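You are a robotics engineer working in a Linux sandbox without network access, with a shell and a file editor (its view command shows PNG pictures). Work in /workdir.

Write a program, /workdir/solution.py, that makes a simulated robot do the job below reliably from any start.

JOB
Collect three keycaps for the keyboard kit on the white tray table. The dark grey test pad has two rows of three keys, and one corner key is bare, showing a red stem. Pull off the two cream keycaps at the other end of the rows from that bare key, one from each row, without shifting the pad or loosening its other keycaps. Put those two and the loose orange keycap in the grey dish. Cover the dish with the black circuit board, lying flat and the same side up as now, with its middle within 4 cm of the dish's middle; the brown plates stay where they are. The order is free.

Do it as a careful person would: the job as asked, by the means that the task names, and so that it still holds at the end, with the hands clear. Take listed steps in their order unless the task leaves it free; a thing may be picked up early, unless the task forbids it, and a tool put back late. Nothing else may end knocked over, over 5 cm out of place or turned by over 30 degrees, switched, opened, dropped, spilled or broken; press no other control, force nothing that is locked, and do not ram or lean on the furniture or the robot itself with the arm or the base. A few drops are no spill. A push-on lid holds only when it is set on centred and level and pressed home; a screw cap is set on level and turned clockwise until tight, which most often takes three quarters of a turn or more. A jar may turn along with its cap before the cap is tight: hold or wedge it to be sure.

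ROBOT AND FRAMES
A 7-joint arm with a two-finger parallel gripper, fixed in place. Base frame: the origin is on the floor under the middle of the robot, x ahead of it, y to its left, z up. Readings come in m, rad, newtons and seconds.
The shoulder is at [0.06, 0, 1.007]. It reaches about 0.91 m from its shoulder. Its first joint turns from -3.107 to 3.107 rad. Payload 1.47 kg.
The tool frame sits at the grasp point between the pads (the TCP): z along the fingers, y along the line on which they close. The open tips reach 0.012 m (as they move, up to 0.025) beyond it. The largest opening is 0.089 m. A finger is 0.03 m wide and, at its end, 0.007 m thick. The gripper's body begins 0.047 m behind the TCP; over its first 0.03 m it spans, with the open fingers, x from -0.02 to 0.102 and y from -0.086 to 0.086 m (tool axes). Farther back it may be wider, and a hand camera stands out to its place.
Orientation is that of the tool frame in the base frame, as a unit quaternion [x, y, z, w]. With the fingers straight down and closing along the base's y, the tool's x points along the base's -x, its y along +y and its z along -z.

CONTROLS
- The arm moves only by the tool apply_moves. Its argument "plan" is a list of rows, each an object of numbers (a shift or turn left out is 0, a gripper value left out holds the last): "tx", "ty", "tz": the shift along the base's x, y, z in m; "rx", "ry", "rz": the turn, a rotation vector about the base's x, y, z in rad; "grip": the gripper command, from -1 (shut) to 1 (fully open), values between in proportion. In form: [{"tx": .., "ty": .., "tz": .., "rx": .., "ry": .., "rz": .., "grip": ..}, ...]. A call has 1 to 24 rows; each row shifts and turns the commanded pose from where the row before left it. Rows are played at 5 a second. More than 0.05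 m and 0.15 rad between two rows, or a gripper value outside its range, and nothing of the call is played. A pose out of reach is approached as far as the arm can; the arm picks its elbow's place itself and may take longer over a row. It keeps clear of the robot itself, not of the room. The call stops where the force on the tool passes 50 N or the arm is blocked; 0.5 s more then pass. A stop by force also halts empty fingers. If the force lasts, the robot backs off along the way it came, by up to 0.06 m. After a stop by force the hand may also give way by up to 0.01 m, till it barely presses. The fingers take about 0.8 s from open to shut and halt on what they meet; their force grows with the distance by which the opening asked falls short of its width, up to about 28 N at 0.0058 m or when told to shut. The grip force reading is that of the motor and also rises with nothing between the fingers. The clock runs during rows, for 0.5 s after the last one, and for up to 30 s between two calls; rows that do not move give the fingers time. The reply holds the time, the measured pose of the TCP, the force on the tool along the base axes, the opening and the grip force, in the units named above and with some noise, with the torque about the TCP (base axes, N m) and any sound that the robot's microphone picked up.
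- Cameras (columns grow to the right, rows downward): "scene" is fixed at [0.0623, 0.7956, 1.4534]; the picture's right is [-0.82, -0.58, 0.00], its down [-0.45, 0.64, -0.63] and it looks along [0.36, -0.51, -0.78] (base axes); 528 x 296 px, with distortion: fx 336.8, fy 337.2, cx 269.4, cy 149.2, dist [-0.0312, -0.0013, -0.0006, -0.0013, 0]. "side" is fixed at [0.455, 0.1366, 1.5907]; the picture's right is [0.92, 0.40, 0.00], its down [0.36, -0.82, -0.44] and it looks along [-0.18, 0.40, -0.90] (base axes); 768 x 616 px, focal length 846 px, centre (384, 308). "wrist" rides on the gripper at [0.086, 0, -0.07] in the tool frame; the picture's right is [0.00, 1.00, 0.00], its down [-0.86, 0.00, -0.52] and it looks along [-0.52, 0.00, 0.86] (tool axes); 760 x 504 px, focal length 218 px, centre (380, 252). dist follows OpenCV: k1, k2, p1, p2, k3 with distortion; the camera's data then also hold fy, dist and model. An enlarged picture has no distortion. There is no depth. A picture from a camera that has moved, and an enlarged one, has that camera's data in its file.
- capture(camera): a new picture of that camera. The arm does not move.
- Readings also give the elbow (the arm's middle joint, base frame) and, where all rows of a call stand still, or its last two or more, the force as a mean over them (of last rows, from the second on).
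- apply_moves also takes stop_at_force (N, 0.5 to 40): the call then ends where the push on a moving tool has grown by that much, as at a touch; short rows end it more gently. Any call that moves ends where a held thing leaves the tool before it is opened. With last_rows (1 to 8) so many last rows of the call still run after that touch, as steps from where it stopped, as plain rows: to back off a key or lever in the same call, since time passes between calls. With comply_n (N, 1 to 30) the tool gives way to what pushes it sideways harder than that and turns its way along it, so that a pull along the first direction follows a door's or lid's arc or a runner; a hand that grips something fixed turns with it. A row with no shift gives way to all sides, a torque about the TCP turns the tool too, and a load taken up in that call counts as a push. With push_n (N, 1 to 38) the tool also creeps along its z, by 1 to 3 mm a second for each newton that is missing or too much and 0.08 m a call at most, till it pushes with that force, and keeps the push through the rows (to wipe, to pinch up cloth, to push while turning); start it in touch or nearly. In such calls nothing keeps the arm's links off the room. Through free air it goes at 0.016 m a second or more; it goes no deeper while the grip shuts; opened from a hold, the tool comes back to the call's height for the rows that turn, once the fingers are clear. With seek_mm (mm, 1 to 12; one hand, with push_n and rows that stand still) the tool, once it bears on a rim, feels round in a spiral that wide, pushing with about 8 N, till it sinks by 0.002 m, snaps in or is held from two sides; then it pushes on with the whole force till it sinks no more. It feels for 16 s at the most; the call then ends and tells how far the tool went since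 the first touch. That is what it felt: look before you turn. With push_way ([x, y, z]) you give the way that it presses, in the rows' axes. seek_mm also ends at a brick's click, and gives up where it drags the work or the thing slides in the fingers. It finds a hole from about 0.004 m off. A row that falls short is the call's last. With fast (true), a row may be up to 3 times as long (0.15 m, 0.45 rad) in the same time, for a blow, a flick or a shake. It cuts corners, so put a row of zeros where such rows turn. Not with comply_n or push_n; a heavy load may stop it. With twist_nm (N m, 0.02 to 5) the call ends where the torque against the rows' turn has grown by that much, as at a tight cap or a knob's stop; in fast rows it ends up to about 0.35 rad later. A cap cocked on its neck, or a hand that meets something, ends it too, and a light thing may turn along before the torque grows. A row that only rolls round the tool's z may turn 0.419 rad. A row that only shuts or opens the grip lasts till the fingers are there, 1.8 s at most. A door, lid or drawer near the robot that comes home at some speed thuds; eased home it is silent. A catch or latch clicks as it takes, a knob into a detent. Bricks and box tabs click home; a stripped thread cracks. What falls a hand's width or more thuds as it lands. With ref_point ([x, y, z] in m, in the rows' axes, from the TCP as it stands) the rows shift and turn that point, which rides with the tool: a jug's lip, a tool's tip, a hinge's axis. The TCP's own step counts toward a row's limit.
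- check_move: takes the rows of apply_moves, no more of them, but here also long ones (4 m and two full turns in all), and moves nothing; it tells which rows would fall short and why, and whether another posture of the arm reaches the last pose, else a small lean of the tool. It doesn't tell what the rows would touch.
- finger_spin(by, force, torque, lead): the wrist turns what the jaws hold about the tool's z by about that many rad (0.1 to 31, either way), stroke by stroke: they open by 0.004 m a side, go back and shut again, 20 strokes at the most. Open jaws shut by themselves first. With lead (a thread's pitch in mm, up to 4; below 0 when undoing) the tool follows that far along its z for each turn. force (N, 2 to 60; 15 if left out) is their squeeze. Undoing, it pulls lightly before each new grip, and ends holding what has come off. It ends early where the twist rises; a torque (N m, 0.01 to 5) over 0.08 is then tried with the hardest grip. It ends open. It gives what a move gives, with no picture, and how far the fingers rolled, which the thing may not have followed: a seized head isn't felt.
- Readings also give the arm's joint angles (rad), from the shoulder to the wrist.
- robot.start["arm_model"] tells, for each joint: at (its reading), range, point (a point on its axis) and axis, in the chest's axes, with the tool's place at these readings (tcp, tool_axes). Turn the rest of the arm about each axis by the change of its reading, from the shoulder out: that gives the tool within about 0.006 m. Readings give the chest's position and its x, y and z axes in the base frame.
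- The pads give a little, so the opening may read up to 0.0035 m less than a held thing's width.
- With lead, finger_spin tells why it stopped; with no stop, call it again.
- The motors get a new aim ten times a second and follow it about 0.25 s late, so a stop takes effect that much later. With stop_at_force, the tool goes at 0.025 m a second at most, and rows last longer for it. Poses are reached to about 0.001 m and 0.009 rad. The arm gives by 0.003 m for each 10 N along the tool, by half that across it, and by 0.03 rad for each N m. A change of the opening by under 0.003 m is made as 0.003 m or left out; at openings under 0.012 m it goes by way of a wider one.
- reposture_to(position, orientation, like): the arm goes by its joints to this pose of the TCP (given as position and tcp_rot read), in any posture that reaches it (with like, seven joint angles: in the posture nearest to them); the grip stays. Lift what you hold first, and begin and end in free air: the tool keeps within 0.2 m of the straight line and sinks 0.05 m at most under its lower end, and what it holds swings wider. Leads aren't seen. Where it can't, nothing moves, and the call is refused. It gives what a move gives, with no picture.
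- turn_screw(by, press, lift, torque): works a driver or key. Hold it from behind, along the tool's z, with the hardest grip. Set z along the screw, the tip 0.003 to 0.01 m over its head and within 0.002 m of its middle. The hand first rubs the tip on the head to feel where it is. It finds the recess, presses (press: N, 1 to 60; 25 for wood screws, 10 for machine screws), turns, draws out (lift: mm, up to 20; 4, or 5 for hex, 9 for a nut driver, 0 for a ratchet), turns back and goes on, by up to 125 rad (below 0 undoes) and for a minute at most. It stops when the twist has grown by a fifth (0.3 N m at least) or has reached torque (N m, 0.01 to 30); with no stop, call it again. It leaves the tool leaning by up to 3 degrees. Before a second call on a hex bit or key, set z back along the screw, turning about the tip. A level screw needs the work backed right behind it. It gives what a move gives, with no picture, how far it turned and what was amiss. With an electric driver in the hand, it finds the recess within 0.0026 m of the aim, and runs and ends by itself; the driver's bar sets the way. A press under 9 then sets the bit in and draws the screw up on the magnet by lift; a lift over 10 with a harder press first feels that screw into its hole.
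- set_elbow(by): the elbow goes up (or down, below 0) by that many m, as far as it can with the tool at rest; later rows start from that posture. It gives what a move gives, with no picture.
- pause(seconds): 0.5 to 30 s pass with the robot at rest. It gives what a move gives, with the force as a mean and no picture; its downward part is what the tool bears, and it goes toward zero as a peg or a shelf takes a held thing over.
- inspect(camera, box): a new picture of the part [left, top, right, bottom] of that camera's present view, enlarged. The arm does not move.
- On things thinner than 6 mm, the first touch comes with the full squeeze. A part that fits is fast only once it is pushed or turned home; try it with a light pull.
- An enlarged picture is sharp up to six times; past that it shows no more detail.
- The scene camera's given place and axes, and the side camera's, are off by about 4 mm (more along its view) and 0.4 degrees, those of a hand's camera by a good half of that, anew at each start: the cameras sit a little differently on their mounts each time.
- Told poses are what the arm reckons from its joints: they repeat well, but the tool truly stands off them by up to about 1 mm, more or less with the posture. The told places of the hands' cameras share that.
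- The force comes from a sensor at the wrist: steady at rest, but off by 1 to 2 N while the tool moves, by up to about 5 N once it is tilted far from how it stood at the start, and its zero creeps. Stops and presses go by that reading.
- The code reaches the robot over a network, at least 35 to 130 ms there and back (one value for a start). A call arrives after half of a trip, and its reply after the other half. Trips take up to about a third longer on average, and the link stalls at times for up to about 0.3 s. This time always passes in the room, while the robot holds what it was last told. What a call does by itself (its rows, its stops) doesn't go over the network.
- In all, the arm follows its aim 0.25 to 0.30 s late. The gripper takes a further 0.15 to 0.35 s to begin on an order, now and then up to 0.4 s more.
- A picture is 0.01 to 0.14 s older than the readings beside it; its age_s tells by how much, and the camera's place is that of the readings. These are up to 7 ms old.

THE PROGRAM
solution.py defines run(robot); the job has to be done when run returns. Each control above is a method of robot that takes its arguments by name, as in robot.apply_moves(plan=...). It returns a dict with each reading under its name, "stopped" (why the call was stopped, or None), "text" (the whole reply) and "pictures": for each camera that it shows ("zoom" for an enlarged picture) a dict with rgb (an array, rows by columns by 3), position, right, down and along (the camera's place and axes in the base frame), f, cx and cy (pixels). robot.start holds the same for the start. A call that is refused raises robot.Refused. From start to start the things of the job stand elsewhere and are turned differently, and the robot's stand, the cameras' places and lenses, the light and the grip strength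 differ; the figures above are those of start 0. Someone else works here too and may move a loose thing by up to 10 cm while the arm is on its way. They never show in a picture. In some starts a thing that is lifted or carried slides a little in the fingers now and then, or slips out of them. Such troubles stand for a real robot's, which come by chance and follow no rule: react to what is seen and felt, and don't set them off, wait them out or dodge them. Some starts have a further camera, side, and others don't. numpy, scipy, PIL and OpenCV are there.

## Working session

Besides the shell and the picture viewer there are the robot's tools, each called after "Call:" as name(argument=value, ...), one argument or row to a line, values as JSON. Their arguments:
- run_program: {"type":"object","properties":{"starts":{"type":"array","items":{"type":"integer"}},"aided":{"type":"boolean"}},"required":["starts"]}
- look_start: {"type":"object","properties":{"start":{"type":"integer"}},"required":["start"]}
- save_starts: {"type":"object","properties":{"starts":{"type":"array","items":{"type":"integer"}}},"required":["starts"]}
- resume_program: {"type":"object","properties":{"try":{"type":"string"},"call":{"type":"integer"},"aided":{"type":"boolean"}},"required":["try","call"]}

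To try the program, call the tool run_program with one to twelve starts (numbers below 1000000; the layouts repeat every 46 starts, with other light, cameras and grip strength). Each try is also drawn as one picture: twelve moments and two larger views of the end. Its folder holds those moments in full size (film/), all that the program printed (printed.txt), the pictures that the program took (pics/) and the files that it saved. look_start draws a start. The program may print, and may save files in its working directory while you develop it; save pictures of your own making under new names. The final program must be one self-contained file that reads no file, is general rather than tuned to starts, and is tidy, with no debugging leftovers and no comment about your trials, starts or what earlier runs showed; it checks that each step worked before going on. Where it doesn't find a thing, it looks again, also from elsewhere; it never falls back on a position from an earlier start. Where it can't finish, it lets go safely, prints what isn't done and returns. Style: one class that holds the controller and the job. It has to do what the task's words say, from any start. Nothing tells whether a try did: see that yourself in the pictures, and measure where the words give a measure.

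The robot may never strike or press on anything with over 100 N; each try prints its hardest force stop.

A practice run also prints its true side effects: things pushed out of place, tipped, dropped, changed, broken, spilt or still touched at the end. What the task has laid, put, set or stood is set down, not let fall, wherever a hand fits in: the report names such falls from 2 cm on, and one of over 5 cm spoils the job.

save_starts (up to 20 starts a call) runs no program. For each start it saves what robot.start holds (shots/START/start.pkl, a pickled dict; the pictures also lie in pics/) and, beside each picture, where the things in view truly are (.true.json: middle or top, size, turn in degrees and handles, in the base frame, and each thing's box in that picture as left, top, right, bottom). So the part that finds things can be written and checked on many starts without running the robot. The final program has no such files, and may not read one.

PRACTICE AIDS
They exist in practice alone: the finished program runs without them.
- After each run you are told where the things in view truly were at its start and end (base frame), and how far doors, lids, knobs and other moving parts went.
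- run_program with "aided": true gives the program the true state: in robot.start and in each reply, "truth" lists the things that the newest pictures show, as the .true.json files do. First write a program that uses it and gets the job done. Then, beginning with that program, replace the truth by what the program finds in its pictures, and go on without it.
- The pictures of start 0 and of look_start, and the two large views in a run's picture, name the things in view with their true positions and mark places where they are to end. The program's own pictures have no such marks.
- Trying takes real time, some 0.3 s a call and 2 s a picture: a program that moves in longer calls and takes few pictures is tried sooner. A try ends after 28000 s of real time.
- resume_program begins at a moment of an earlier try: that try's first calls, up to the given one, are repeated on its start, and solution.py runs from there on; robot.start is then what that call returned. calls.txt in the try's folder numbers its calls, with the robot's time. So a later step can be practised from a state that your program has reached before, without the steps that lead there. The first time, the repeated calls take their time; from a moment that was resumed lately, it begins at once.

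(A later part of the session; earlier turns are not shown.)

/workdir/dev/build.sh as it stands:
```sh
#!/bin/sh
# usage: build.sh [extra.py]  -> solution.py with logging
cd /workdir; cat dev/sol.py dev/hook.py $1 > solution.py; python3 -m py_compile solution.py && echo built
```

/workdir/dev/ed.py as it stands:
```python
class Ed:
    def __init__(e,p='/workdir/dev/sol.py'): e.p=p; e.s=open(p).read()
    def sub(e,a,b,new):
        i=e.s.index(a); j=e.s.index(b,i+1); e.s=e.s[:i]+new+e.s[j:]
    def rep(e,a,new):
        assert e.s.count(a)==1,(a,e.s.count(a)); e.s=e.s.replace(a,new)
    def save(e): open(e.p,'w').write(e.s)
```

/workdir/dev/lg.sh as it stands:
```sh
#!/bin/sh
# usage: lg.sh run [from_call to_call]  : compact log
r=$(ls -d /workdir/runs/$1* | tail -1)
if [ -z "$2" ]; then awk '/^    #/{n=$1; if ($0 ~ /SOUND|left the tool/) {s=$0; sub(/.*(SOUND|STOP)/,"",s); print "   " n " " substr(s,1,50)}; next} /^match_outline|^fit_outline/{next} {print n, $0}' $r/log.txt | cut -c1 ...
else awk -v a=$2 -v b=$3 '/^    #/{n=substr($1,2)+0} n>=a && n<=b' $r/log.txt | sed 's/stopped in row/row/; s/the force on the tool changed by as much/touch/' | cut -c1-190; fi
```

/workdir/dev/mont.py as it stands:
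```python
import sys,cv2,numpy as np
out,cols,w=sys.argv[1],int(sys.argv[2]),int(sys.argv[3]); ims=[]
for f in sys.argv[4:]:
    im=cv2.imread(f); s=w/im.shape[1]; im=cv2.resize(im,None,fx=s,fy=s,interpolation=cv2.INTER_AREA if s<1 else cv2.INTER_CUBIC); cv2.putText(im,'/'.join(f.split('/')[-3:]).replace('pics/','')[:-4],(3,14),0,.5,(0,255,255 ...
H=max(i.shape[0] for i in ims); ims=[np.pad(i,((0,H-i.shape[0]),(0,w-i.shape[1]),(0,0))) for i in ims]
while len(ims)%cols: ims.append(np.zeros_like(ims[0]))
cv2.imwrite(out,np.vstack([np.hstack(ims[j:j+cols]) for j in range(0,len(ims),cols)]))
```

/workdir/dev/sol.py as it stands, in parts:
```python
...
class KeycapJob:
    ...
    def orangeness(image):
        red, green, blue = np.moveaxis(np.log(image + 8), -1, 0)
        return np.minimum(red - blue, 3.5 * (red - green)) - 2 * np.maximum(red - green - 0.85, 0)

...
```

```bash
cd /workdir; sh dev/lg.sh 032 36 42; sh dev/lg.sh 032 86 96; python3 dev/mont.py /tmp/m.png 2 1400 runs/032_start2/pics/117_zoom.png runs/032_start2/pics/091_zoom.png
```

```text
    #36 apply5 t47 p[0.4945, 0.4159, 0.8051] F[-0.1, 0.3, -0.2] M[-0.04, -0.02, 0.0] w0.0180 g17 j7 0.53
      TRUTH keycap four ([0.501, 0.417, 0.782], 0.0, 27)
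pull_cap -> True
plan_release -> ([0.018, -0.015, 0.0],A(180.0,tilt 0.0))
    #37 apply7 t49 p[0.4205, 0.5196, 0.8046] F[-0.3, 0.3, 0.1] M[-0.04, -0.05, 0.0] w0.0180 g16 j7 0.75
      TRUTH keycap four ([0.427, 0.52, 0.781], -1.0, 27)
carry -> True
    #38 capture {'camera': 'wrist'}
match_outline -> (0.9520,([0.4071, 0.5011, 0.7572],A(90.0,tilt 0.0)))
track_dish -> 0.0015
    #39 apply15 t53 p[0.4207, 0.5193, 0.7761] F[0.2, 0.1, 0.3] M[-0.01, 0.03, 0.01] w0.0180 g16 j7 0.74
      TRUTH keycap four ([0.427, 0.52, 0.753], -1.0, 27)
    #40 apply24 t55 p[0.4208, 0.5195, 0.7751] F[0.0, 0.2, 0.7] M[-0.03, 0.0, 0.0] w0.0180 g17 j7 0.74 STOP row 7: touch a
touch_down -> 0.0070
    #41 apply2 t56 p[0.4208, 0.5195, 0.775] F[-0.1, 0.35, 0.31] M[-0.06, -0.02, 0.01] w0.0252 g0 j7 0.74
      TRUTH keycap four ([0.428, 0.518, 0.748], -1.0, 0)
    #42 apply5 t58 p[0.4202, 0.5192, 0.8052] F[0.2, -0.2, 0.1] M[0.03, 0.04, 0.0] w0.0252 g0 j7 0.76
put_in_dish -> [0.4202, 0.5193, 0.7804]
    #86 apply4 t116 p[0.4086, 0.3868, 0.7859] F[-0.3, 0.2, 0.0] M[-0.03, -0.05, 0.0] w0.0259 g0 j7 1.60
    #87 apply9 t118 p[0.4094, 0.387, 0.7679] F[0.4, 0.0, 0.1] M[0.0, 0.05, 0.01] w0.0259 g0 j7 1.58
    #88 apply16 t120 p[0.4091, 0.3877, 0.7653] F[0.1, 0.2, 0.3] M[-0.06, 0.05, 0.01] w0.0259 g0 j7 1.58 STOP row 6: touch a
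touch_down -> 0.0013
    #89 apply1 t121 p[0.4092, 0.3874, 0.7665] F[-0.2, 0.3, -0.4] M[-0.05, -0.04, 0.0] w0.0259 g0 j7 1.58
    #90 apply2 t122 p[0.4093, 0.3874, 0.7669] F[-0.04, -0.07, 0.73] M[-0.03, -0.02, 0.0] w0.0163 g28 j7 1.58
    #91 apply6 t124 p[0.4085, 0.3875, 0.8047] F[-0.2, 0.1, -0.3] M[-0.02, -0.03, 0.0] w0.0163 g28 j7 1.63
      TRUTH orange keycap ([0.409, 0.386, 0.782], -151.0, 0)
pick_cap -> True
plan_release -> ([0.021, 0.015, 0.0],A(180.0,tilt 0.0))
    #92 apply9 t126 p[0.396, 0.5046, 0.8053] F[-0.1, 0.2, -0.4] M[-0.04, -0.03, -0.01] w0.0000 g23 j7 0.94 STOP row 8: the held thing left the tool; the commande SOUND thud
      TRUTH keycap four ([0.403, 0.535, 0.748], 4.0, 0)
      TRUTH keycap one ([0.401, 0.488, 0.748], -18.0, 0)
      TRUTH orange keycap ([0.401, 0.455, 0.748], 87.0, 180)
    #93 apply2 t127 p[0.3917, 0.522, 0.8057] F[-0.1, 0.0, -0.1] M[-0.01, -0.02, 0.01] w0.0000 g23 j7 0.84
carry -> True
put_in_dish -> [0.3917, 0.522, 0.7815]
    #94 apply2 t128 p[0.3919, 0.5219, 0.8239] F[0.4, 0.9, 0.1] M[-0.14, 0.06, 0.0] w0.0000 g22 j7 0.85
    #95 apply2 t129 p[0.3722, 0.5018, 0.8472] F[0.1, 0.3, -0.1] M[-0.06, 0.02, 0.0] w0.0000 g23 j7 0.88
    #96 inspect {'camera': 'wrist', 'box': [241, 5, 516, 297]}
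match_outline -> (0.9424,([0.4071, 0.5011, 0.7572],A(90.0,tilt 0.0)))
track_dish -> 0.0000
dish_contents -> ([-0.013, 0.0055, 0.0],[0.0305, 0.0035, 0.0])
find_dish -> True
deliver -> False
```

View /tmp/m.png

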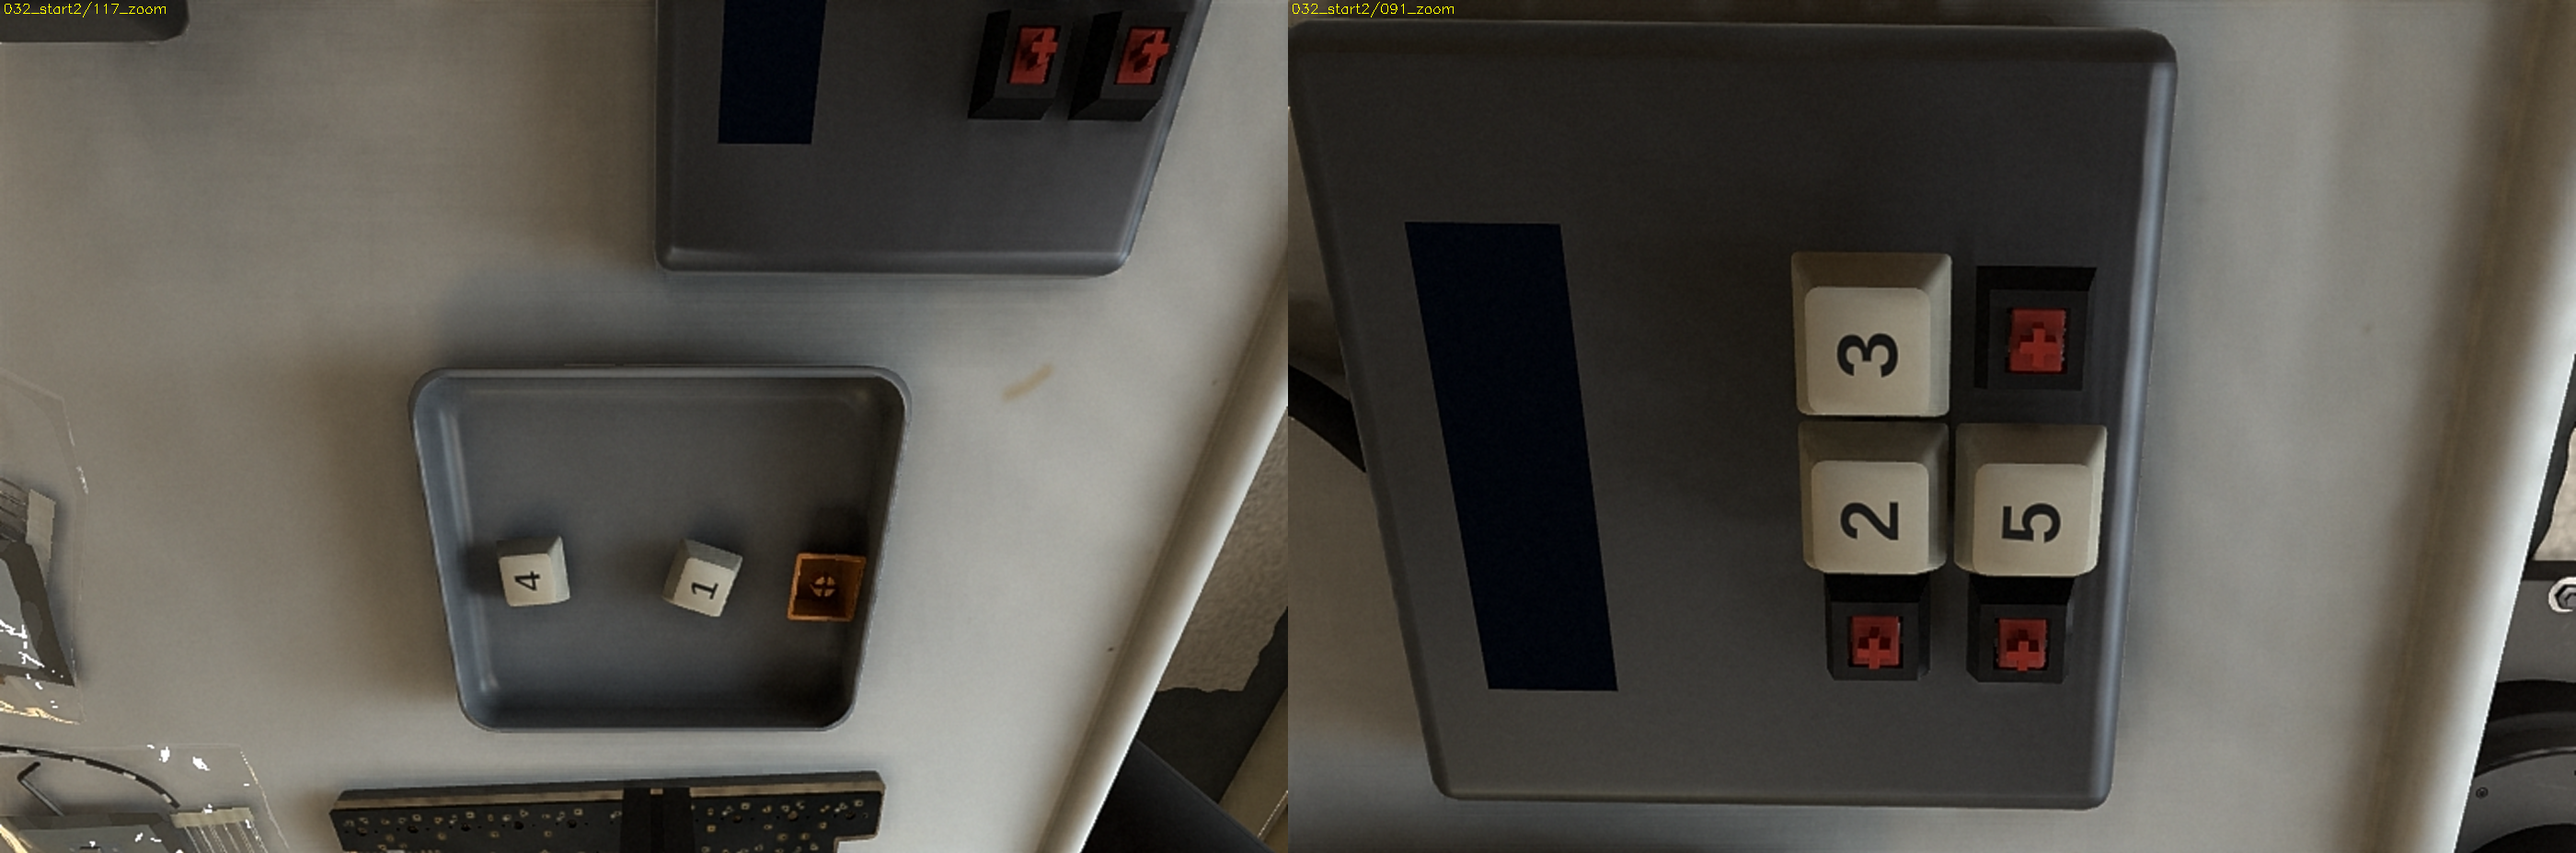

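```bash
cd /workdir; cat > /tmp/e.py <<'EOF'
import sys; sys.path.insert(0,'/workdir/dev')
from ed import Ed
e=Ed()
e.rep('''        lighter = np.log((red + 8.0) / (cv2.medianBlur(red, 121) + 8.0))
''','''        colour = self.orangeness(image)
        lighter = np.maximum(np.log((red + 8.0) / (cv2.medianBlur(red, 121) + 8.0)),
                             0.6 * inside * (colour - np.median(colour[inside])))
''')
e.save()
EOF
python3 /tmp/e.py; sh dev/build.sh; python3 -c "
from PIL import Image; import glob
for f in sorted(glob.glob('/workdir/runs/032_start2/pics/*.png'))[:14]: print(f[-16:], Image.open(f).size)"
```

```text
built
cs/000_scene.png (528, 296)
ics/000_side.png (768, 616)
cs/000_wrist.png (760, 504)
cs/002_wrist.png (760, 504)
ics/003_zoom.png (760, 504)
cs/006_wrist.png (760, 504)
ics/008_zoom.png (760, 504)
ics/011_zoom.png (760, 504)
ics/013_zoom.png (760, 504)
ics/016_zoom.png (760, 504)
ics/017_zoom.png (760, 504)
cs/019_wrist.png (760, 504)
ics/021_zoom.png (760, 504)
ics/024_zoom.png (760, 504)
```

Call:
run_program(
  starts=[4,8,26,0],
  aided=true,
)

```text
start 4: the program ran to its end; ended at 191 s after 154 calls; force stops 0; side effects: none; picture: runs/033_start4/film.png
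truly, at the start (base frame, m): keycap four middle [0.551, 0.415, 0.765], turned 0.0 degrees; test dish top [0.455, 0.5, 0.744], turned -90.0 degrees; keycap one middle [0.551, 0.434, 0.765], turned 0.0 degrees; orange keycap middle [0.473, 0.375, 0.744], turned -29.0 degrees; black circuit board middle [0.337, 0.518, 0.747], turned -90.0 degrees; grey test dish middle [0.455, 0.5, 0.749], turned -90.0 degrees; six-key test pad middle [0.57, 0.45, 0.751], turned 0.0 degrees; kitchen scale middle [0.07, 0.38, 0.749], turned -90.0 degrees; kitchen scale tare button middle [-0.016, 0.325, 0.759], slid to -0.0 (shut 0.0, open 0.002); brown stepped plate middle [0.336, 0.516, 0.744], turned -90.0 degrees; brown stepped plate middle [0.336, 0.516, 0.741], turned -90.0 degrees; black probe middle [0.057, 0.576, 0.745], turned 0.0 degrees; red probe middle [0.057, 0.621, 0.745], turned -1.0 degrees; audio jack middle [0.293, 0.657, 0.743], turned -97.0 degrees; reset switch middle [0.285, 0.665, 0.743], turned -114.0 degrees; narrow red and cream diode strip middle [0.334, 0.655, 0.742], turned -177.0 degrees
truly, at the end (base frame, m): keycap four middle [0.477, 0.518, 0.748], turned -1.0 degrees; test dish top [0.455, 0.5, 0.744], turned -90.0 degrees; keycap one middle [0.45, 0.482, 0.748], turned 0.0 degrees; orange keycap middle [0.392, 0.395, 0.744], turned -73.0 degrees; black circuit board middle [0.337, 0.518, 0.747], turned -90.0 degrees; grey test dish middle [0.455, 0.5, 0.749], turned -90.0 degrees; six-key test pad middle [0.57, 0.45, 0.751], turned 0.0 degrees; brown stepped plate middle [0.336, 0.516, 0.744], turned -90.0 degrees; brown stepped plate middle [0.336, 0.516, 0.741], turned -90.0 degrees; test key four middle [0.551, 0.415, 0.762], slid to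 -0.0 (shut 0.0, open 0.004); test key one middle [0.551, 0.435, 0.762], slid to -0.0 (shut 0.0, open 0.004); keycap five middle [0.57, 0.415, 0.765], turned 0.0 degrees; keycap two middle [0.57, 0.434, 0.765], turned 0.0 degrees; keycap three middle [0.589, 0.434, 0.765], turned 0.0 degrees; test key six middle [0.589, 0.415, 0.762], slid to -0.0 (shut 0.0, open 0.004); six-key test pad cord middle [0.581, 0.536, 0.766]
truly, parts that move: kitchen scale tare button slides from 0 (shut) to 2 (open) mm: -0 at the start, -0 to -0 on the way, -0 at the end; test key six slides from 0 (shut) to 4 (open) mm: -0 at the start, -0 to -0 on the way, -0 at the end; test key four slides from 0 (shut) to 4 (open) mm: -0 at the start, -0 to -0 on the way, -0 at the end; test key one slides from 0 (shut) to 4 (open) mm: -0 at the start, -0 to -0 on the way, -0 at the end
Not done: the orange keycap is not in the dish.
t=191 calls=154 level=0.7360977280492143

start 8: the program ran to its end; ended at 404 s after 275 calls; force stops 0; side effects: none; picture: runs/033_start8/film.png
truly, at the start (base frame, m): keycap four middle [0.507, 0.411, 0.765], turned 85.0 degrees; test dish top [0.355, 0.5, 0.744], turned -90.0 degrees; keycap one middle [0.488, 0.413, 0.765], turned 85.0 degrees; orange keycap middle [0.324, 0.374, 0.744], turned 30.0 degrees; black circuit board middle [0.237, 0.518, 0.747], turned -90.0 degrees; grey test dish middle [0.355, 0.5, 0.749], turned -90.0 degrees; six-key test pad middle [0.474, 0.433, 0.751], turned 85.0 degrees; black probe middle [-0.043, 0.576, 0.745], turned 0.0 degrees; kitchen scale middle [-0.03, 0.38, 0.749], turned -90.0 degrees; red probe middle [-0.043, 0.621, 0.745], turned -1.0 degrees; kitchen scale tare button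 middle [-0.116, 0.325, 0.759], slid to -0.0 (shut 0.0, open 0.002); meter dial middle [-0.032, 0.72, 0.777], turned to 0.0 degrees (shut 0.0, open 100.0); green multimeter middle [-0.02, 0.72, 0.755], turned -90.0 degrees; red test lead middle [-0.172, 0.664, 0.743]; black test lead middle [-0.209, 0.657, 0.742]; sponge middle [-0.25, 0.325, 0.756]
truly, at the end (base frame, m): keycap four middle [0.344, 0.487, 0.748], turned 99.0 degrees; test dish top [0.332, 0.504, 0.744], turned -81.0 degrees; keycap one middle [0.467, 0.437, 0.76], turned -132.0 degrees; orange keycap middle [0.328, 0.511, 0.748], turned 9.0 degrees; black circuit board middle [0.252, 0.416, 0.747], turned 117.0 degrees; grey test dish middle [0.332, 0.504, 0.749], turned -81.0 degrees; six-key test pad middle [0.473, 0.433, 0.751], turned 85.0 degrees; brown stepped plate middle [0.232, 0.515, 0.744], turned -86.0 degrees; brown stepped plate middle [0.232, 0.515, 0.741], turned -86.0 degrees; six-key test pad cord middle [0.434, 0.503, 0.758]; keycap two middle [0.489, 0.432, 0.765], turned 85.0 degrees; keycap three middle [0.491, 0.451, 0.765], turned 85.0 degrees; keycap five middle [0.508, 0.43, 0.765], turned 85.0 degrees; test key six middle [0.509, 0.449, 0.762], slid to -0.0 (shut 0.0, open 0.004); narrow red and cream diode strip middle [0.234, 0.655, 0.742], turned -177.0 degrees; audio jack middle [0.193, 0.657, 0.743], turned -97.0 degrees
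truly, parts that move: kitchen scale tare button slides from 0 (shut) to 2 (open) mm: -0 at the start, -0 to -0 on the way, -0 at the end; meter dial turns from 0 (shut) to 100 (open) degrees: 0 at the start, 0 to 0 on the way, 0 at the end; test key six slides from 0 (shut) to 4 (open) mm: -0 at the start, -0 to -0 on the way, -0 at the end; test key one slides from 0 (shut) to 4 (open) mm: -0 at the start, -0 to 0.4 on the way, -0 at the end; test key four slides from 0 (shut) to 4 (open) mm: -0 at the start, -0 to -0 on the way, -0 at the end
Not done: the board does not lie flat on the middle of the dish.
t=404 calls=275 level=0.7385548757594254

start 26: the program ran to its end; ended at 317 s after 231 calls; force stops 0; side effects: none; picture: runs/033_start26/film.png
truly, at the start (base frame, m): keycap four middle [0.551, 0.465, 0.765], turned 0.0 degrees; test dish top [0.444, 0.601, 0.744], turned -90.0 degrees; keycap one middle [0.551, 0.484, 0.765], turned 0.0 degrees; orange keycap middle [0.465, 0.46, 0.744], turned -130.0 degrees; black circuit board middle [0.337, 0.568, 0.747], turned -90.0 degrees; grey test dish middle [0.444, 0.601, 0.749], turned -90.0 degrees; six-key test pad middle [0.57, 0.5, 0.751], turned 0.0 degrees; kitchen scale middle [0.07, 0.43, 0.749], turned -90.0 degrees; kitchen scale tare button middle [-0.016, 0.375, 0.759], slid to -0.0 (shut 0.0, open 0.002); brown stepped plate middle [0.336, 0.566, 0.744], turned -90.0 degrees; brown stepped plate middle [0.336, 0.566, 0.741], turned -90.0 degrees
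truly, at the end (base frame, m): keycap four middle [0.456, 0.588, 0.748], turned 1.0 degrees; test dish top [0.465, 0.607, 0.744], turned -89.0 degrees; keycap one middle [0.444, 0.615, 0.748], turned 3.0 degrees; orange keycap middle [0.487, 0.581, 0.748], turned -179.0 degrees; black circuit board middle [0.399, 0.585, 0.755], turned -91.0 degrees; grey test dish middle [0.465, 0.607, 0.749], turned -89.0 degrees; six-key test pad middle [0.571, 0.502, 0.751], turned 0.0 degrees; brown stepped plate middle [0.342, 0.567, 0.744], turned -91.0 degrees; brown stepped plate middle [0.342, 0.567, 0.741], turned -91.0 degrees; narrow red and cream diode strip middle [0.334, 0.705, 0.742], turned -177.0 degrees; audio jack middle [0.293, 0.707, 0.743], turned -97.0 degrees; wide clear parts bag middle [0.336, 0.733, 0.743]; six-key test pad plug middle [0.57, 0.65, 0.761], turned 1.0 degrees; six-key test pad cord middle [0.581, 0.587, 0.767]; curved light strip middle [0.381, 0.75, 0.741], turned -99.0 degrees; square grey pouch middle [0.34, 0.748, 0.746], turned -84.0 degrees
truly, parts that move: kitchen scale tare button slides from 0 (shut) to 2 (open) mm: -0 at the start, -0 to -0 on the way, -0 at the end; test key six slides from 0 (shut) to 4 (open) mm: -0 at the start, -0 to -0 on the way, -0 at the end; test key four slides from 0 (shut) to 4 (open) mm: -0 at the start, -0 to -0 on the way, -0 at the end; test key one slides from 0 (shut) to 4 (open) mm: -0 at the start, -0 to -0 on the way, -0 at the end
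Not done: the board does not lie flat on the middle of the dish.
t=317 calls=231 level=0.7400565480650766

start 0: the program ran to its end; ended at 224 s after 168 calls; force stops 0; side effects: none; picture: runs/033_start0/film.png
truly, at the start (base frame, m): keycap four middle [0.466, 0.493, 0.767], turned -78.0 degrees; test dish top [0.397, 0.504, 0.744], turned -93.0 degrees; keycap one middle [0.484, 0.497, 0.769], turned -78.0 degrees; orange keycap middle [0.349, 0.373, 0.744], turned 158.0 degrees; black circuit board middle [0.286, 0.518, 0.747], turned -90.0 degrees; grey test dish middle [0.397, 0.504, 0.749], turned -93.0 degrees; six-key test pad middle [0.505, 0.482, 0.757], turned -78.0 degrees; test key six middle [0.474, 0.456, 0.763], slid to -0.0 (shut 0.0, open 0.004); keycap three middle [0.492, 0.46, 0.769], turned -78.0 degrees; keycap five middle [0.47, 0.474, 0.767], turned -78.0 degrees; keycap two middle [0.488, 0.478, 0.769], turned -78.0 degrees; striped scarf middle [0.706, 0.171, 0.776]; brown stepped plate middle [0.286, 0.516, 0.744], turned -90.0 degrees
truly, at the end (base frame, m): keycap four middle [0.382, 0.488, 0.748], turned -93.0 degrees; test dish top [0.393, 0.504, 0.744], turned -93.0 degrees; keycap one middle [0.402, 0.515, 0.748], turned -93.0 degrees; orange keycap middle [0.349, 0.373, 0.744], turned 158.0 degrees; black circuit board middle [0.286, 0.518, 0.747], turned -90.0 degrees; grey test dish middle [0.393, 0.504, 0.749], turned -93.0 degrees; six-key test pad middle [0.508, 0.48, 0.756], turned -79.0 degrees; brown stepped plate middle [0.286, 0.516, 0.744], turned -90.0 degrees; brown stepped plate middle [0.286, 0.516, 0.741], turned -90.0 degrees; test key six middle [0.477, 0.454, 0.763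], slid to -0.0 (shut 0.0, open 0.004); keycap five middle [0.473, 0.473, 0.767], turned -79.0 degrees; keycap three middle [0.495, 0.458, 0.769], turned -79.0 degrees; test key four middle [0.469, 0.492, 0.763], slid to -0.0 (shut 0.0, open 0.004); keycap two middle [0.491, 0.476, 0.769], turned -79.0 degrees; six-key test pad cord middle [0.551, 0.534, 0.752]; narrow red and cream diode strip middle [0.284, 0.655, 0.742], turned -177.0 degrees
truly, parts that move: test key six slides from 0 (shut) to 4 (open) mm: -0 at the start, -0 to -0 on the way, -0 at the end; test key four slides from 0 (shut) to 4 (open) mm: -0 at the start, -0 to -0 on the way, -0 at the end; test key one slides from 0 (shut) to 4 (open) mm: -0 at the start, -0 to -0 on the way, -0 at the end
Not done: the orange keycap is not in the dish.
t=224 calls=168 level=0.7399089707903911
```

```bash
cd /workdir; sh dev/lg.sh 033_start4 | awk '{n=substr($1,2)+0} n>=72' | cut -c1-130; echo; sh dev/lg.sh 033_start0 | awk '{n=substr($1,2)+0} n>=76' | cut -c1-130
```

```text
#73 track_pad -> True
#73 capped_ends -> ()
#75 spot_orange -> [0.4754, 0.3808, 0.7421]
#76       TRUTH orange keycap ([0.442, 0.383, 0.745], -37.0, 1)
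#77       TRUTH orange keycap ([0.392, 0.395, 0.744], -73.0, 0)
#78 pick_cap -> False
#81 spot_orange -> [0.3944, 0.4, 0.7421]
#84 fit_cap -> (0.8907,[0.3924, 0.3956, 0.7361],0.3411)
#84 plan_grasp -> ([0.3924, 0.3956, 0.7361],A(-160.5,tilt 0.0),0.0260)
#89 fit_cap -> (0.8974,[0.3919, 0.3957, 0.7361],0.2620)
#93 touch_down -> 0.0043
#93 pick_cap -> False
#96 spot_orange -> [0.3914, 0.3977, 0.7421]
#99 fit_cap -> (0.8972,[0.3924, 0.3961, 0.7361],0.3236)
#99 plan_grasp -> ([0.3924, 0.3961, 0.7361],A(108.5,tilt 0.0),0.0260)
#104 fit_cap -> (0.8524,[0.3924, 0.3961, 0.7361],0.3187)
#109 touch_down -> 0.0043
#109 pick_cap -> False
#112 spot_orange -> [0.3914, 0.3968, 0.7421]
#115 fit_cap -> (0.8945,[0.3923, 0.3962, 0.7361],0.3034)
#115 plan_grasp -> ([0.398, 0.398, 0.7361],A(-162.6,tilt 0.0),0.0260)
#120 fit_cap -> (0.8687,[0.3924, 0.396, 0.7361],0.3224)
#124 touch_down -> 0.0044
#124 pick_cap -> False
#127 spot_orange -> [0.3914, 0.3976, 0.7421]
#130 fit_cap -> (0.8940,[0.3923, 0.3958, 0.7361],0.3645)
#130 plan_grasp -> ([0.3867, 0.3937, 0.7361],A(-159.1,tilt 0.0),0.0260)
#135 fit_cap -> (0.8994,[0.3922, 0.3957, 0.7361],0.2698)
#138 touch_down -> 0.0043
#138 pick_cap -> False
#141 spot_orange -> [0.3964, 0.4006, 0.7421]
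#144 fit_cap -> (0.8951,[0.3926, 0.3958, 0.7361],0.3478)
#144 plan_grasp -> ([0.3905, 0.4015, 0.7361],A(109.9,tilt 0.0),0.0260)
#149 fit_cap -> (0.8521,[0.3919, 0.3959, 0.7361],0.3248)
#153 touch_down -> 0.0041
#153 pick_cap -> False

#80 touch_down -> -0.0026
#81       TRUTH keycap five ([0.473, 0.473, 0.765], -80.0, 6)
   #82  click, click
#82 pinch_cap -> True
#83       TRUTH keycap four ([0.468, 0.492, 0.769], -80.0, 9)
#84       TRUTH keycap four ([0.468, 0.492, 0.771], -79.0, 6)
#84       TRUTH keycap five ([0.472, 0.473, 0.767], -79.0, 6)
#85       TRUTH keycap four ([0.468, 0.491, 0.776], -79.0, 6)
#86 rock_cap_loose -> True
#87       TRUTH keycap four ([0.468, 0.491, 0.797], -79.0, 6)
#88       TRUTH keycap four ([0.469, 0.489, 0.792], -79.0, 24)
#88 pull_cap -> True
#88 plan_release -> ([-0.018, 0.015, 0.0],A(177.0,tilt 0.0))
#89       TRUTH keycap four ([0.388, 0.486, 0.791], -92.0, 24)
#89 carry -> True
#90 track_dish -> 0.0060
#90 plan_release -> ([-0.018, 0.015, 0.0],A(177.0,tilt 0.0))
#91       TRUTH keycap four ([0.382, 0.486, 0.791], -92.0, 25)
#91 carry -> True
#92 track_dish -> 0.0000
#93       TRUTH keycap four ([0.382, 0.486, 0.757], -92.0, 25)
#94       TRUTH keycap four ([0.382, 0.486, 0.752], -92.0, 25)
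#94 touch_down -> 0.0035
#95       TRUTH keycap four ([0.382, 0.488, 0.748], -93.0, 0)
#96 put_in_dish -> [0.3756, 0.4871, 0.7775]
#99 track_dish -> 0.0015
#99 dish_contents -> ([-0.0205, 0.01, 0.0])
#99 find_dish -> True
#99 deliver -> True
#101 track_pad -> True
#101 capped_ends -> ([-0.019, 0.0095])
#101 plan_pull -> ([-0.019, 0.0095],[0.9797, 0.1721, 0.1027],[-0.1752, 0.9843, 0.0213],0.2618)
#104 track_pad -> True
#108 touch_down -> -0.0022
#110 pinch_cap -> True
#111       TRUTH keycap one ([0.488, 0.495, 0.77], -80.0, 1)
#112       TRUTH keycap one ([0.489, 0.494, 0.773], -80.0, 6)
#113       TRUTH keycap one ([0.487, 0.494, 0.777], -80.0, 6)
#114 rock_cap_loose -> True
#115       TRUTH keycap one ([0.488, 0.495, 0.798], -80.0, 6)
#116       TRUTH keycap one ([0.486, 0.494, 0.794], -80.0, 15)
#116 pull_cap -> True
#116 plan_release -> ([0.018, -0.009, 0.0],A(87.0,tilt 0.0))
#117       TRUTH keycap one ([0.402, 0.515, 0.793], -93.0, 15)
#117 carry -> True
#118 track_dish -> 0.0000
#119       TRUTH keycap one ([0.402, 0.514, 0.758], -93.0, 15)
#120       TRUTH keycap one ([0.402, 0.515, 0.751], -93.0, 15)
#120 touch_down -> 0.0007
#121       TRUTH keycap one ([0.402, 0.515, 0.748], -93.0, 0)
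#122 put_in_dish -> [0.403, 0.5214, 0.7749]
#125 track_dish -> 0.0015
#125 dish_contents -> ([-0.023, 0.01, 0.0],[0.004, -0.0095, 0.0],[0.047, 0.011, 0.0],[0.047, -0.0235, 0.0],[0.047, 0.026, 0.0],[0.
#125 find_dish -> True
#125 deliver -> True
#127 track_pad -> True
#127 capped_ends -> ()
#129 spot_orange -> [0.3514, 0.3778, 0.7459]
#132 fit_cap -> (0.6277,[0.3496, 0.3738, 0.7399],1.2459)
#132 pick_cap -> False
#135 spot_orange -> [0.3524, 0.3773, 0.7459]
#138 fit_cap -> (0.6473,[0.3494, 0.3722, 0.7399],1.2326)
#138 pick_cap -> False
#141 spot_orange -> [0.3514, 0.377, 0.7459]
#144 fit_cap -> (0.6527,[0.3495, 0.3732, 0.7399],1.2116)
#144 plan_grasp -> ([0.3496, 0.3832, 0.7399],A(-90.6,tilt 0.0),0.0311)
#149 fit_cap -> (0.6122,[0.3499, 0.3716, 0.7399],1.2649)
#149 pick_cap -> False
#152 spot_orange -> [0.3514, 0.3772, 0.7459]
#155 fit_cap -> (0.6168,[0.3493, 0.3724, 0.7399],1.2398)
#155 pick_cap -> False
#158 spot_orange -> [0.3514, 0.3783, 0.7459]
#161 fit_cap -> (0.6338,[0.3497, 0.373, 0.7399],1.2568)
#161 pick_cap -> False
#164 spot_orange -> [0.3514, 0.3773, 0.7459]
#167 fit_cap -> (0.5999,[0.3494, 0.3732, 0.7399],1.2351)
#167 pick_cap -> False
```

```bash
cd /workdir; sh dev/lg.sh 033_start0 | awk '{n=substr($1,2)+0} n<76' | cut -c1-140 | grep -v "keycap \(two\|five\)"; ls runs/033_start0/pics | grep png | tr '\n' ' '
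```

```text
       TRUTH keycap four ([0.466, 0.493, 0.767], -78.0, 7)
       TRUTH keycap one ([0.484, 0.497, 0.769], -78.0, 7)
       TRUTH orange keycap ([0.349, 0.373, 0.744], 158.0, 0)
       TRUTH black circuit board ([0.286, 0.518, 0.747], -90.0, 0)
       TRUTH grey test dish ([0.397, 0.504, 0.749], -93.0, 0)
       TRUTH six-key test pad ([0.505, 0.482, 0.757], -78.0, 7)
       TRUTH brown stepped plate ([0.286, 0.516, 0.744], -90.0, 0)
#3 find_tray -> True
#5 spot_pad -> ([0.4807, 0.4756, 0.7699],A(-75.0,tilt 0.0))
#13 fit_pad -> (0.0001,([0.4787, 0.4755, 0.774],A(-77.4,tilt 7.9)),[-0.0016, -0.0019, -0.0009, 0.0027, -0.001, 0.0001])
#13 measure_pad -> True
#18 track_dish -> 0.0015
#18 dish_contents -> ()
#18 find_dish -> True
#20 track_pad -> True
#20 capped_ends -> ([-0.019, -0.0095],[-0.019, 0.0095])
#20 plan_pull -> ([-0.019, -0.0095],[-0.9666, -0.2166, -0.1368],[-0.2182, 0.9759, -0.0034],0.4538)
#23 track_pad -> True
#28 touch_down -> 0.0003
   #30  click
#30       TRUTH keycap four ([0.468, 0.493, 0.764], -78.0, 6)
#30       TRUTH keycap one ([0.486, 0.497, 0.769], -78.0, 6)
#30       TRUTH six-key test pad ([0.507, 0.482, 0.756], -78.0, 6)
#31       TRUTH keycap four ([0.466, 0.493, 0.767], -78.0, 7)
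#31 pinch_cap -> False
#32       TRUTH grey test dish ([0.395, 0.504, 0.749], -93.0, 0)
#32 pull_cap -> False
#35 track_pad -> True
#35 capped_ends -> ([-0.019, -0.0095],[-0.019, 0.0095])
#35 plan_pull -> ([-0.019, -0.0095],[-0.9666, -0.2166, -0.1368],[-0.2182, 0.9759, -0.0034],0.4538)
#38 track_pad -> True
#43 touch_down -> -0.0020
#45       TRUTH keycap four ([0.468, 0.493, 0.767], -78.0, 6)
#45       TRUTH grey test dish ([0.398, 0.505, 0.749], -93.0, 0)
#45 pinch_cap -> True
#46       TRUTH keycap four ([0.468, 0.493, 0.768], -78.0, 12)
#46       TRUTH keycap one ([0.486, 0.497, 0.771], -77.0, 10)
#46       TRUTH six-key test pad ([0.508, 0.482, 0.761], -77.0, 10)
#47       TRUTH keycap four ([0.467, 0.493, 0.768], -78.0, 7)
#47       TRUTH keycap one ([0.486, 0.496, 0.77], -78.0, 6)
#47       TRUTH six-key test pad ([0.506, 0.482, 0.758], -78.0, 6)
#48       TRUTH keycap four ([0.467, 0.493, 0.773], -77.0, 7)
#48       TRUTH keycap one ([0.486, 0.497, 0.775], -78.0, 6)
#48       TRUTH six-key test pad ([0.507, 0.482, 0.762], -78.0, 5)
   #50  click, click
#50       TRUTH keycap four ([0.468, 0.493, 0.765], -77.0, 15)
#50       TRUTH keycap one ([0.486, 0.497, 0.77], -77.0, 13)
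#50       TRUTH six-key test pad ([0.508, 0.482, 0.762], -77.0, 13)
#50 rock_cap_loose -> False
   #51  pop, click, click, click
#51       TRUTH keycap four ([0.467, 0.492, 0.767], -77.0, 22)
#51       TRUTH keycap one ([0.485, 0.496, 0.774], -76.0, 22)
#51       TRUTH six-key test pad ([0.507, 0.482, 0.768], -78.0, 20)
   #52  pop
#52       TRUTH keycap four ([0.467, 0.492, 0.769], -78.0, 19)
#52       TRUTH keycap one ([0.486, 0.495, 0.77], -79.0, 6)
#52       TRUTH six-key test pad ([0.507, 0.48, 0.757], -79.0, 6)
#53       TRUTH keycap four ([0.467, 0.491, 0.772], -78.0, 19)
#53       TRUTH keycap one ([0.486, 0.495, 0.773], -79.0, 6)
   #55  click
#55       TRUTH keycap four ([0.468, 0.492, 0.766], -79.0, 19)
#55       TRUTH keycap one ([0.487, 0.495, 0.77], -80.0, 6)
#56 rock_cap_loose -> False
#57       TRUTH keycap four ([0.469, 0.492, 0.768], -84.0, 5)
#57       TRUTH grey test dish ([0.395, 0.505, 0.749], -93.0, 0)
#58       TRUTH grey test dish ([0.393, 0.504, 0.749], -93.0, 0)
#58 pull_cap -> False
#61 track_pad -> False
#63 spot_pad -> ([0.4859, 0.4727, 0.7699],A(-84.0,tilt 0.0))
#71 fit_pad -> (0.0001,([0.4818, 0.4739, 0.7739],A(-79.9,tilt 6.0)),[0.0004, -0.0007, -0.0001, -0.0052, -0.0006, -0.0007])
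#71 measure_pad -> True
#72 capped_ends -> ([-0.019, -0.0095],[-0.019, 0.0095])
#72 plan_pull -> ([-0.019, -0.0095],[-0.1752, 0.9843, 0.0213],[-0.9797, -0.1721, -0.1027],0.4538)
#75 track_pad -> True
000_scene.png 000_side.png 000_wrist.png 002_wrist.png 003_zoom.png 006_wrist.png 009_zoom.png 011_zoom.png 013_zoom.png 016_zoom.png 017_zoom.png 019_wrist.png 021_zoom.png 024_zoom.png 028_zoom.png 043_zoom.png 046_zoom.png 075_zoom.png 077_wrist.png 080_zoom.png 082_zoom.png 084_zoom.png 087_zoom.png 088_zoom.png 091_zoom.png 110_wrist.png 112_wrist.png 120_zoom.png 123_zoom.png 126_zoom.png 142_wrist.png 150_zoom.png 152_zoom.png 155_wrist.png 158_zoom.png 161_wrist.png 164_zoom.png 168_wrist.png 171_zoom.png 177_zoom.png 180_wrist.png 183_zoom.png 187_wrist.png 190_zoom.png 193_wrist.png 196_zoom.png 
```

```bash
cd /workdir; r=runs/033_start0/pics; python3 dev/mont.py /tmp/m.png 3 620 $r/028_zoom.png $r/152_zoom.png $r/158_zoom.png $r/177_zoom.png $r/006_wrist.png $r/024_zoom.png; sh dev/lg.sh 033_start0 24 58 | grep "^    #" | cut -c1-150
```

```text
    #24 apply4 t32 p[0.4465, 0.4942, 0.7936] F[0.0, 0.2, -0.4] M[-0.01, -0.03, -0.02] w0.0221 g0 j7 2.04
    #25 apply2 t33 p[0.4454, 0.496, 0.7941] F[-0.3, 0.2, -0.1] M[-0.01, -0.05, -0.03] w0.0221 g0 j7 2.04
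    #26 pause t34 p[0.4453, 0.4959, 0.794] F[-0.33, 0.22, -0.14] M[-0.02, -0.03, -0.03] w0.0221 g0 j7 2.04
    #27 apply2 t35 p[0.4469, 0.496, 0.7915] F[0.1, 0.3, 0.1] M[-0.03, 0.03, -0.03] w0.0221 g0 j7 2.04
    #28 apply19 t38 p[0.4502, 0.4972, 0.7878] F[-0.3, 0.2, 0.9] M[-0.02, -0.02, -0.03] w0.0221 g0 j7 2.04 STOP row 12: touch 
    #29 apply1 t39 p[0.4502, 0.4972, 0.7875] F[-0.2, 0.4, 2.0] M[-0.02, -0.01, -0.04] w0.0216 g0 j7 2.04
    #30 apply2 t40 p[0.4496, 0.4971, 0.7859] F[-0.84, 0.34, 1.14] M[-0.02, 0.07, -0.04] w0.0113 g1 j7 2.04 SOUND click
    #31 apply2 t42 p[0.4505, 0.4974, 0.786] F[-0.32, 0.25, 0.46] M[-0.02, 0.0, -0.02] w0.0221 g0 j7 2.04
    #32 apply5 t43 p[0.4364, 0.4944, 0.8064] F[0.0, 0.1, 0.0] M[-0.01, 0.0, -0.02] w0.0221 g0 j7 2.05
    #33 apply2 t44 p[0.4368, 0.4944, 0.8255] F[-0.1, 0.7, 0.2] M[-0.08, 0.0, -0.06] w0.0221 g0 j7 2.06
    #34 apply5 t46 p[0.4703, 0.51, 0.8541] F[0.0, -0.2, 0.0] M[0.03, 0.0, 0.0] w0.0221 g0 j7 1.94
    #35 inspect {'camera': 'wrist', 'box': [328, 123, 470, 261]}
    #36 apply2 t47 p[0.4705, 0.51, 0.8535] F[0.08, 0.01, -0.17] M[0.01, 0.01, 0.0] w0.0221 g0 j7 1.94
    #37 apply5 t48 p[0.4355, 0.4921, 0.8128] F[0.0, 0.3, -0.2] M[-0.03, -0.03, -0.02] w0.0221 g0 j7 2.07
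    #38 inspect {'camera': 'wrist', 'box': [312, 154, 429, 290]}
    #39 apply4 t50 p[0.4465, 0.4942, 0.7935] F[-0.3, 0.1, -0.2] M[0.0, -0.05, -0.02] w0.0221 g0 j7 2.05
    #40 apply2 t51 p[0.447, 0.4951, 0.7946] F[-0.2, 0.5, -0.3] M[-0.06, -0.04, -0.06] w0.0221 g0 j7 2.06
    #41 pause t52 p[0.447, 0.4949, 0.7945] F[-0.11, 0.45, -0.23] M[-0.06, -0.03, -0.05] w0.0221 g0 j7 2.06
    #42 apply2 t53 p[0.4493, 0.4961, 0.7919] F[0.0, 0.0, -0.3] M[0.02, -0.03, -0.01] w0.0221 g0 j7 2.05
    #43 apply19 t57 p[0.4526, 0.4974, 0.786] F[-0.3, 0.2, 0.6] M[0.0, -0.07, -0.02] w0.0221 g0 j7 2.05 STOP row 16: touch 
    #44 apply1 t58 p[0.4525, 0.4973, 0.7859] F[-1.6, 0.3, 3.6] M[-0.02, -0.01, -0.03] w0.0221 g0 j7 2.05
    #45 apply2 t59 p[0.4532, 0.4965, 0.7849] F[-1.69, 0.48, 2.2] M[-0.01, 0.0, -0.03] w0.0180 g28 j7 2.05
    #46 apply4 t61 p[0.4511, 0.4966, 0.7853] F[-0.6, -0.4, 1.4] M[0.02, 0.2, -0.03] w0.0180 g28 j7 2.09
    #47 apply3 t62 p[0.4519, 0.4967, 0.7862] F[0.2, 0.2, -2.4] M[0.02, 0.03, -0.08] w0.0180 g28 j7 2.05
    #48 apply3 t63 p[0.4522, 0.4968, 0.7917] F[-0.1, 0.3, -2.9] M[0.03, 0.16, -0.04] w0.0180 g28 j7 2.05
    #49 pause t64 p[0.4521, 0.4968, 0.7916] F[-0.12, 0.19, -2.9] M[0.04, 0.16, -0.04] w0.0180 g28 j7 2.05
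    #50 apply8 t66 p[0.4528, 0.497, 0.7851] F[-0.1, 1.0, 0.7] M[-0.13, 0.0, -0.02] w0.0163 g28 j7 2.05 SOUND click, click
    #51 apply4 t69 p[0.4491, 0.496, 0.7851] F[-0.2, 0.0, 2.4] M[-0.08, 0.09, -0.04] w0.0161 g17 j7 2.11 SOUND pop, click, click, click
    #52 apply3 t71 p[0.4516, 0.4967, 0.7895] F[-0.7, 0.3, 0.4] M[0.01, 0.08, -0.03] w0.0156 g16 j7 2.05 SOUND pop
    #53 apply3 t72 p[0.4516, 0.4963, 0.7928] F[0.3, -0.7, -2.2] M[0.03, 0.02, -0.05] w0.0156 g16 j7 2.05
    #54 pause t73 p[0.4515, 0.4967, 0.7929] F[0.31, -0.66, -2.06] M[0.02, 0.03, -0.05] w0.0156 g16 j7 2.05
    #55 apply9 t76 p[0.4526, 0.4969, 0.7858] F[0.9, 0.8, 1.0] M[-0.04, 0.0, -0.04] w0.0156 g16 j7 2.06 SOUND click
    #56 apply2 t77 p[0.4523, 0.4966, 0.7857] F[0.8, -0.4, 2.2] M[-0.11, 0.0, -0.1] w0.0156 g16 j7 2.05
    #57 apply2 t78 p[0.4523, 0.4968, 0.786] F[0.4, 0.09, 3.11] M[-0.02, 0.04, -0.01] w0.0223 g0 j7 2.05
    #58 apply5 t80 p[0.4386, 0.4937, 0.8055] F[0.2, 0.2, -0.1] M[-0.02, 0.01, -0.02] w0.0228 g0 j7 2.07
```

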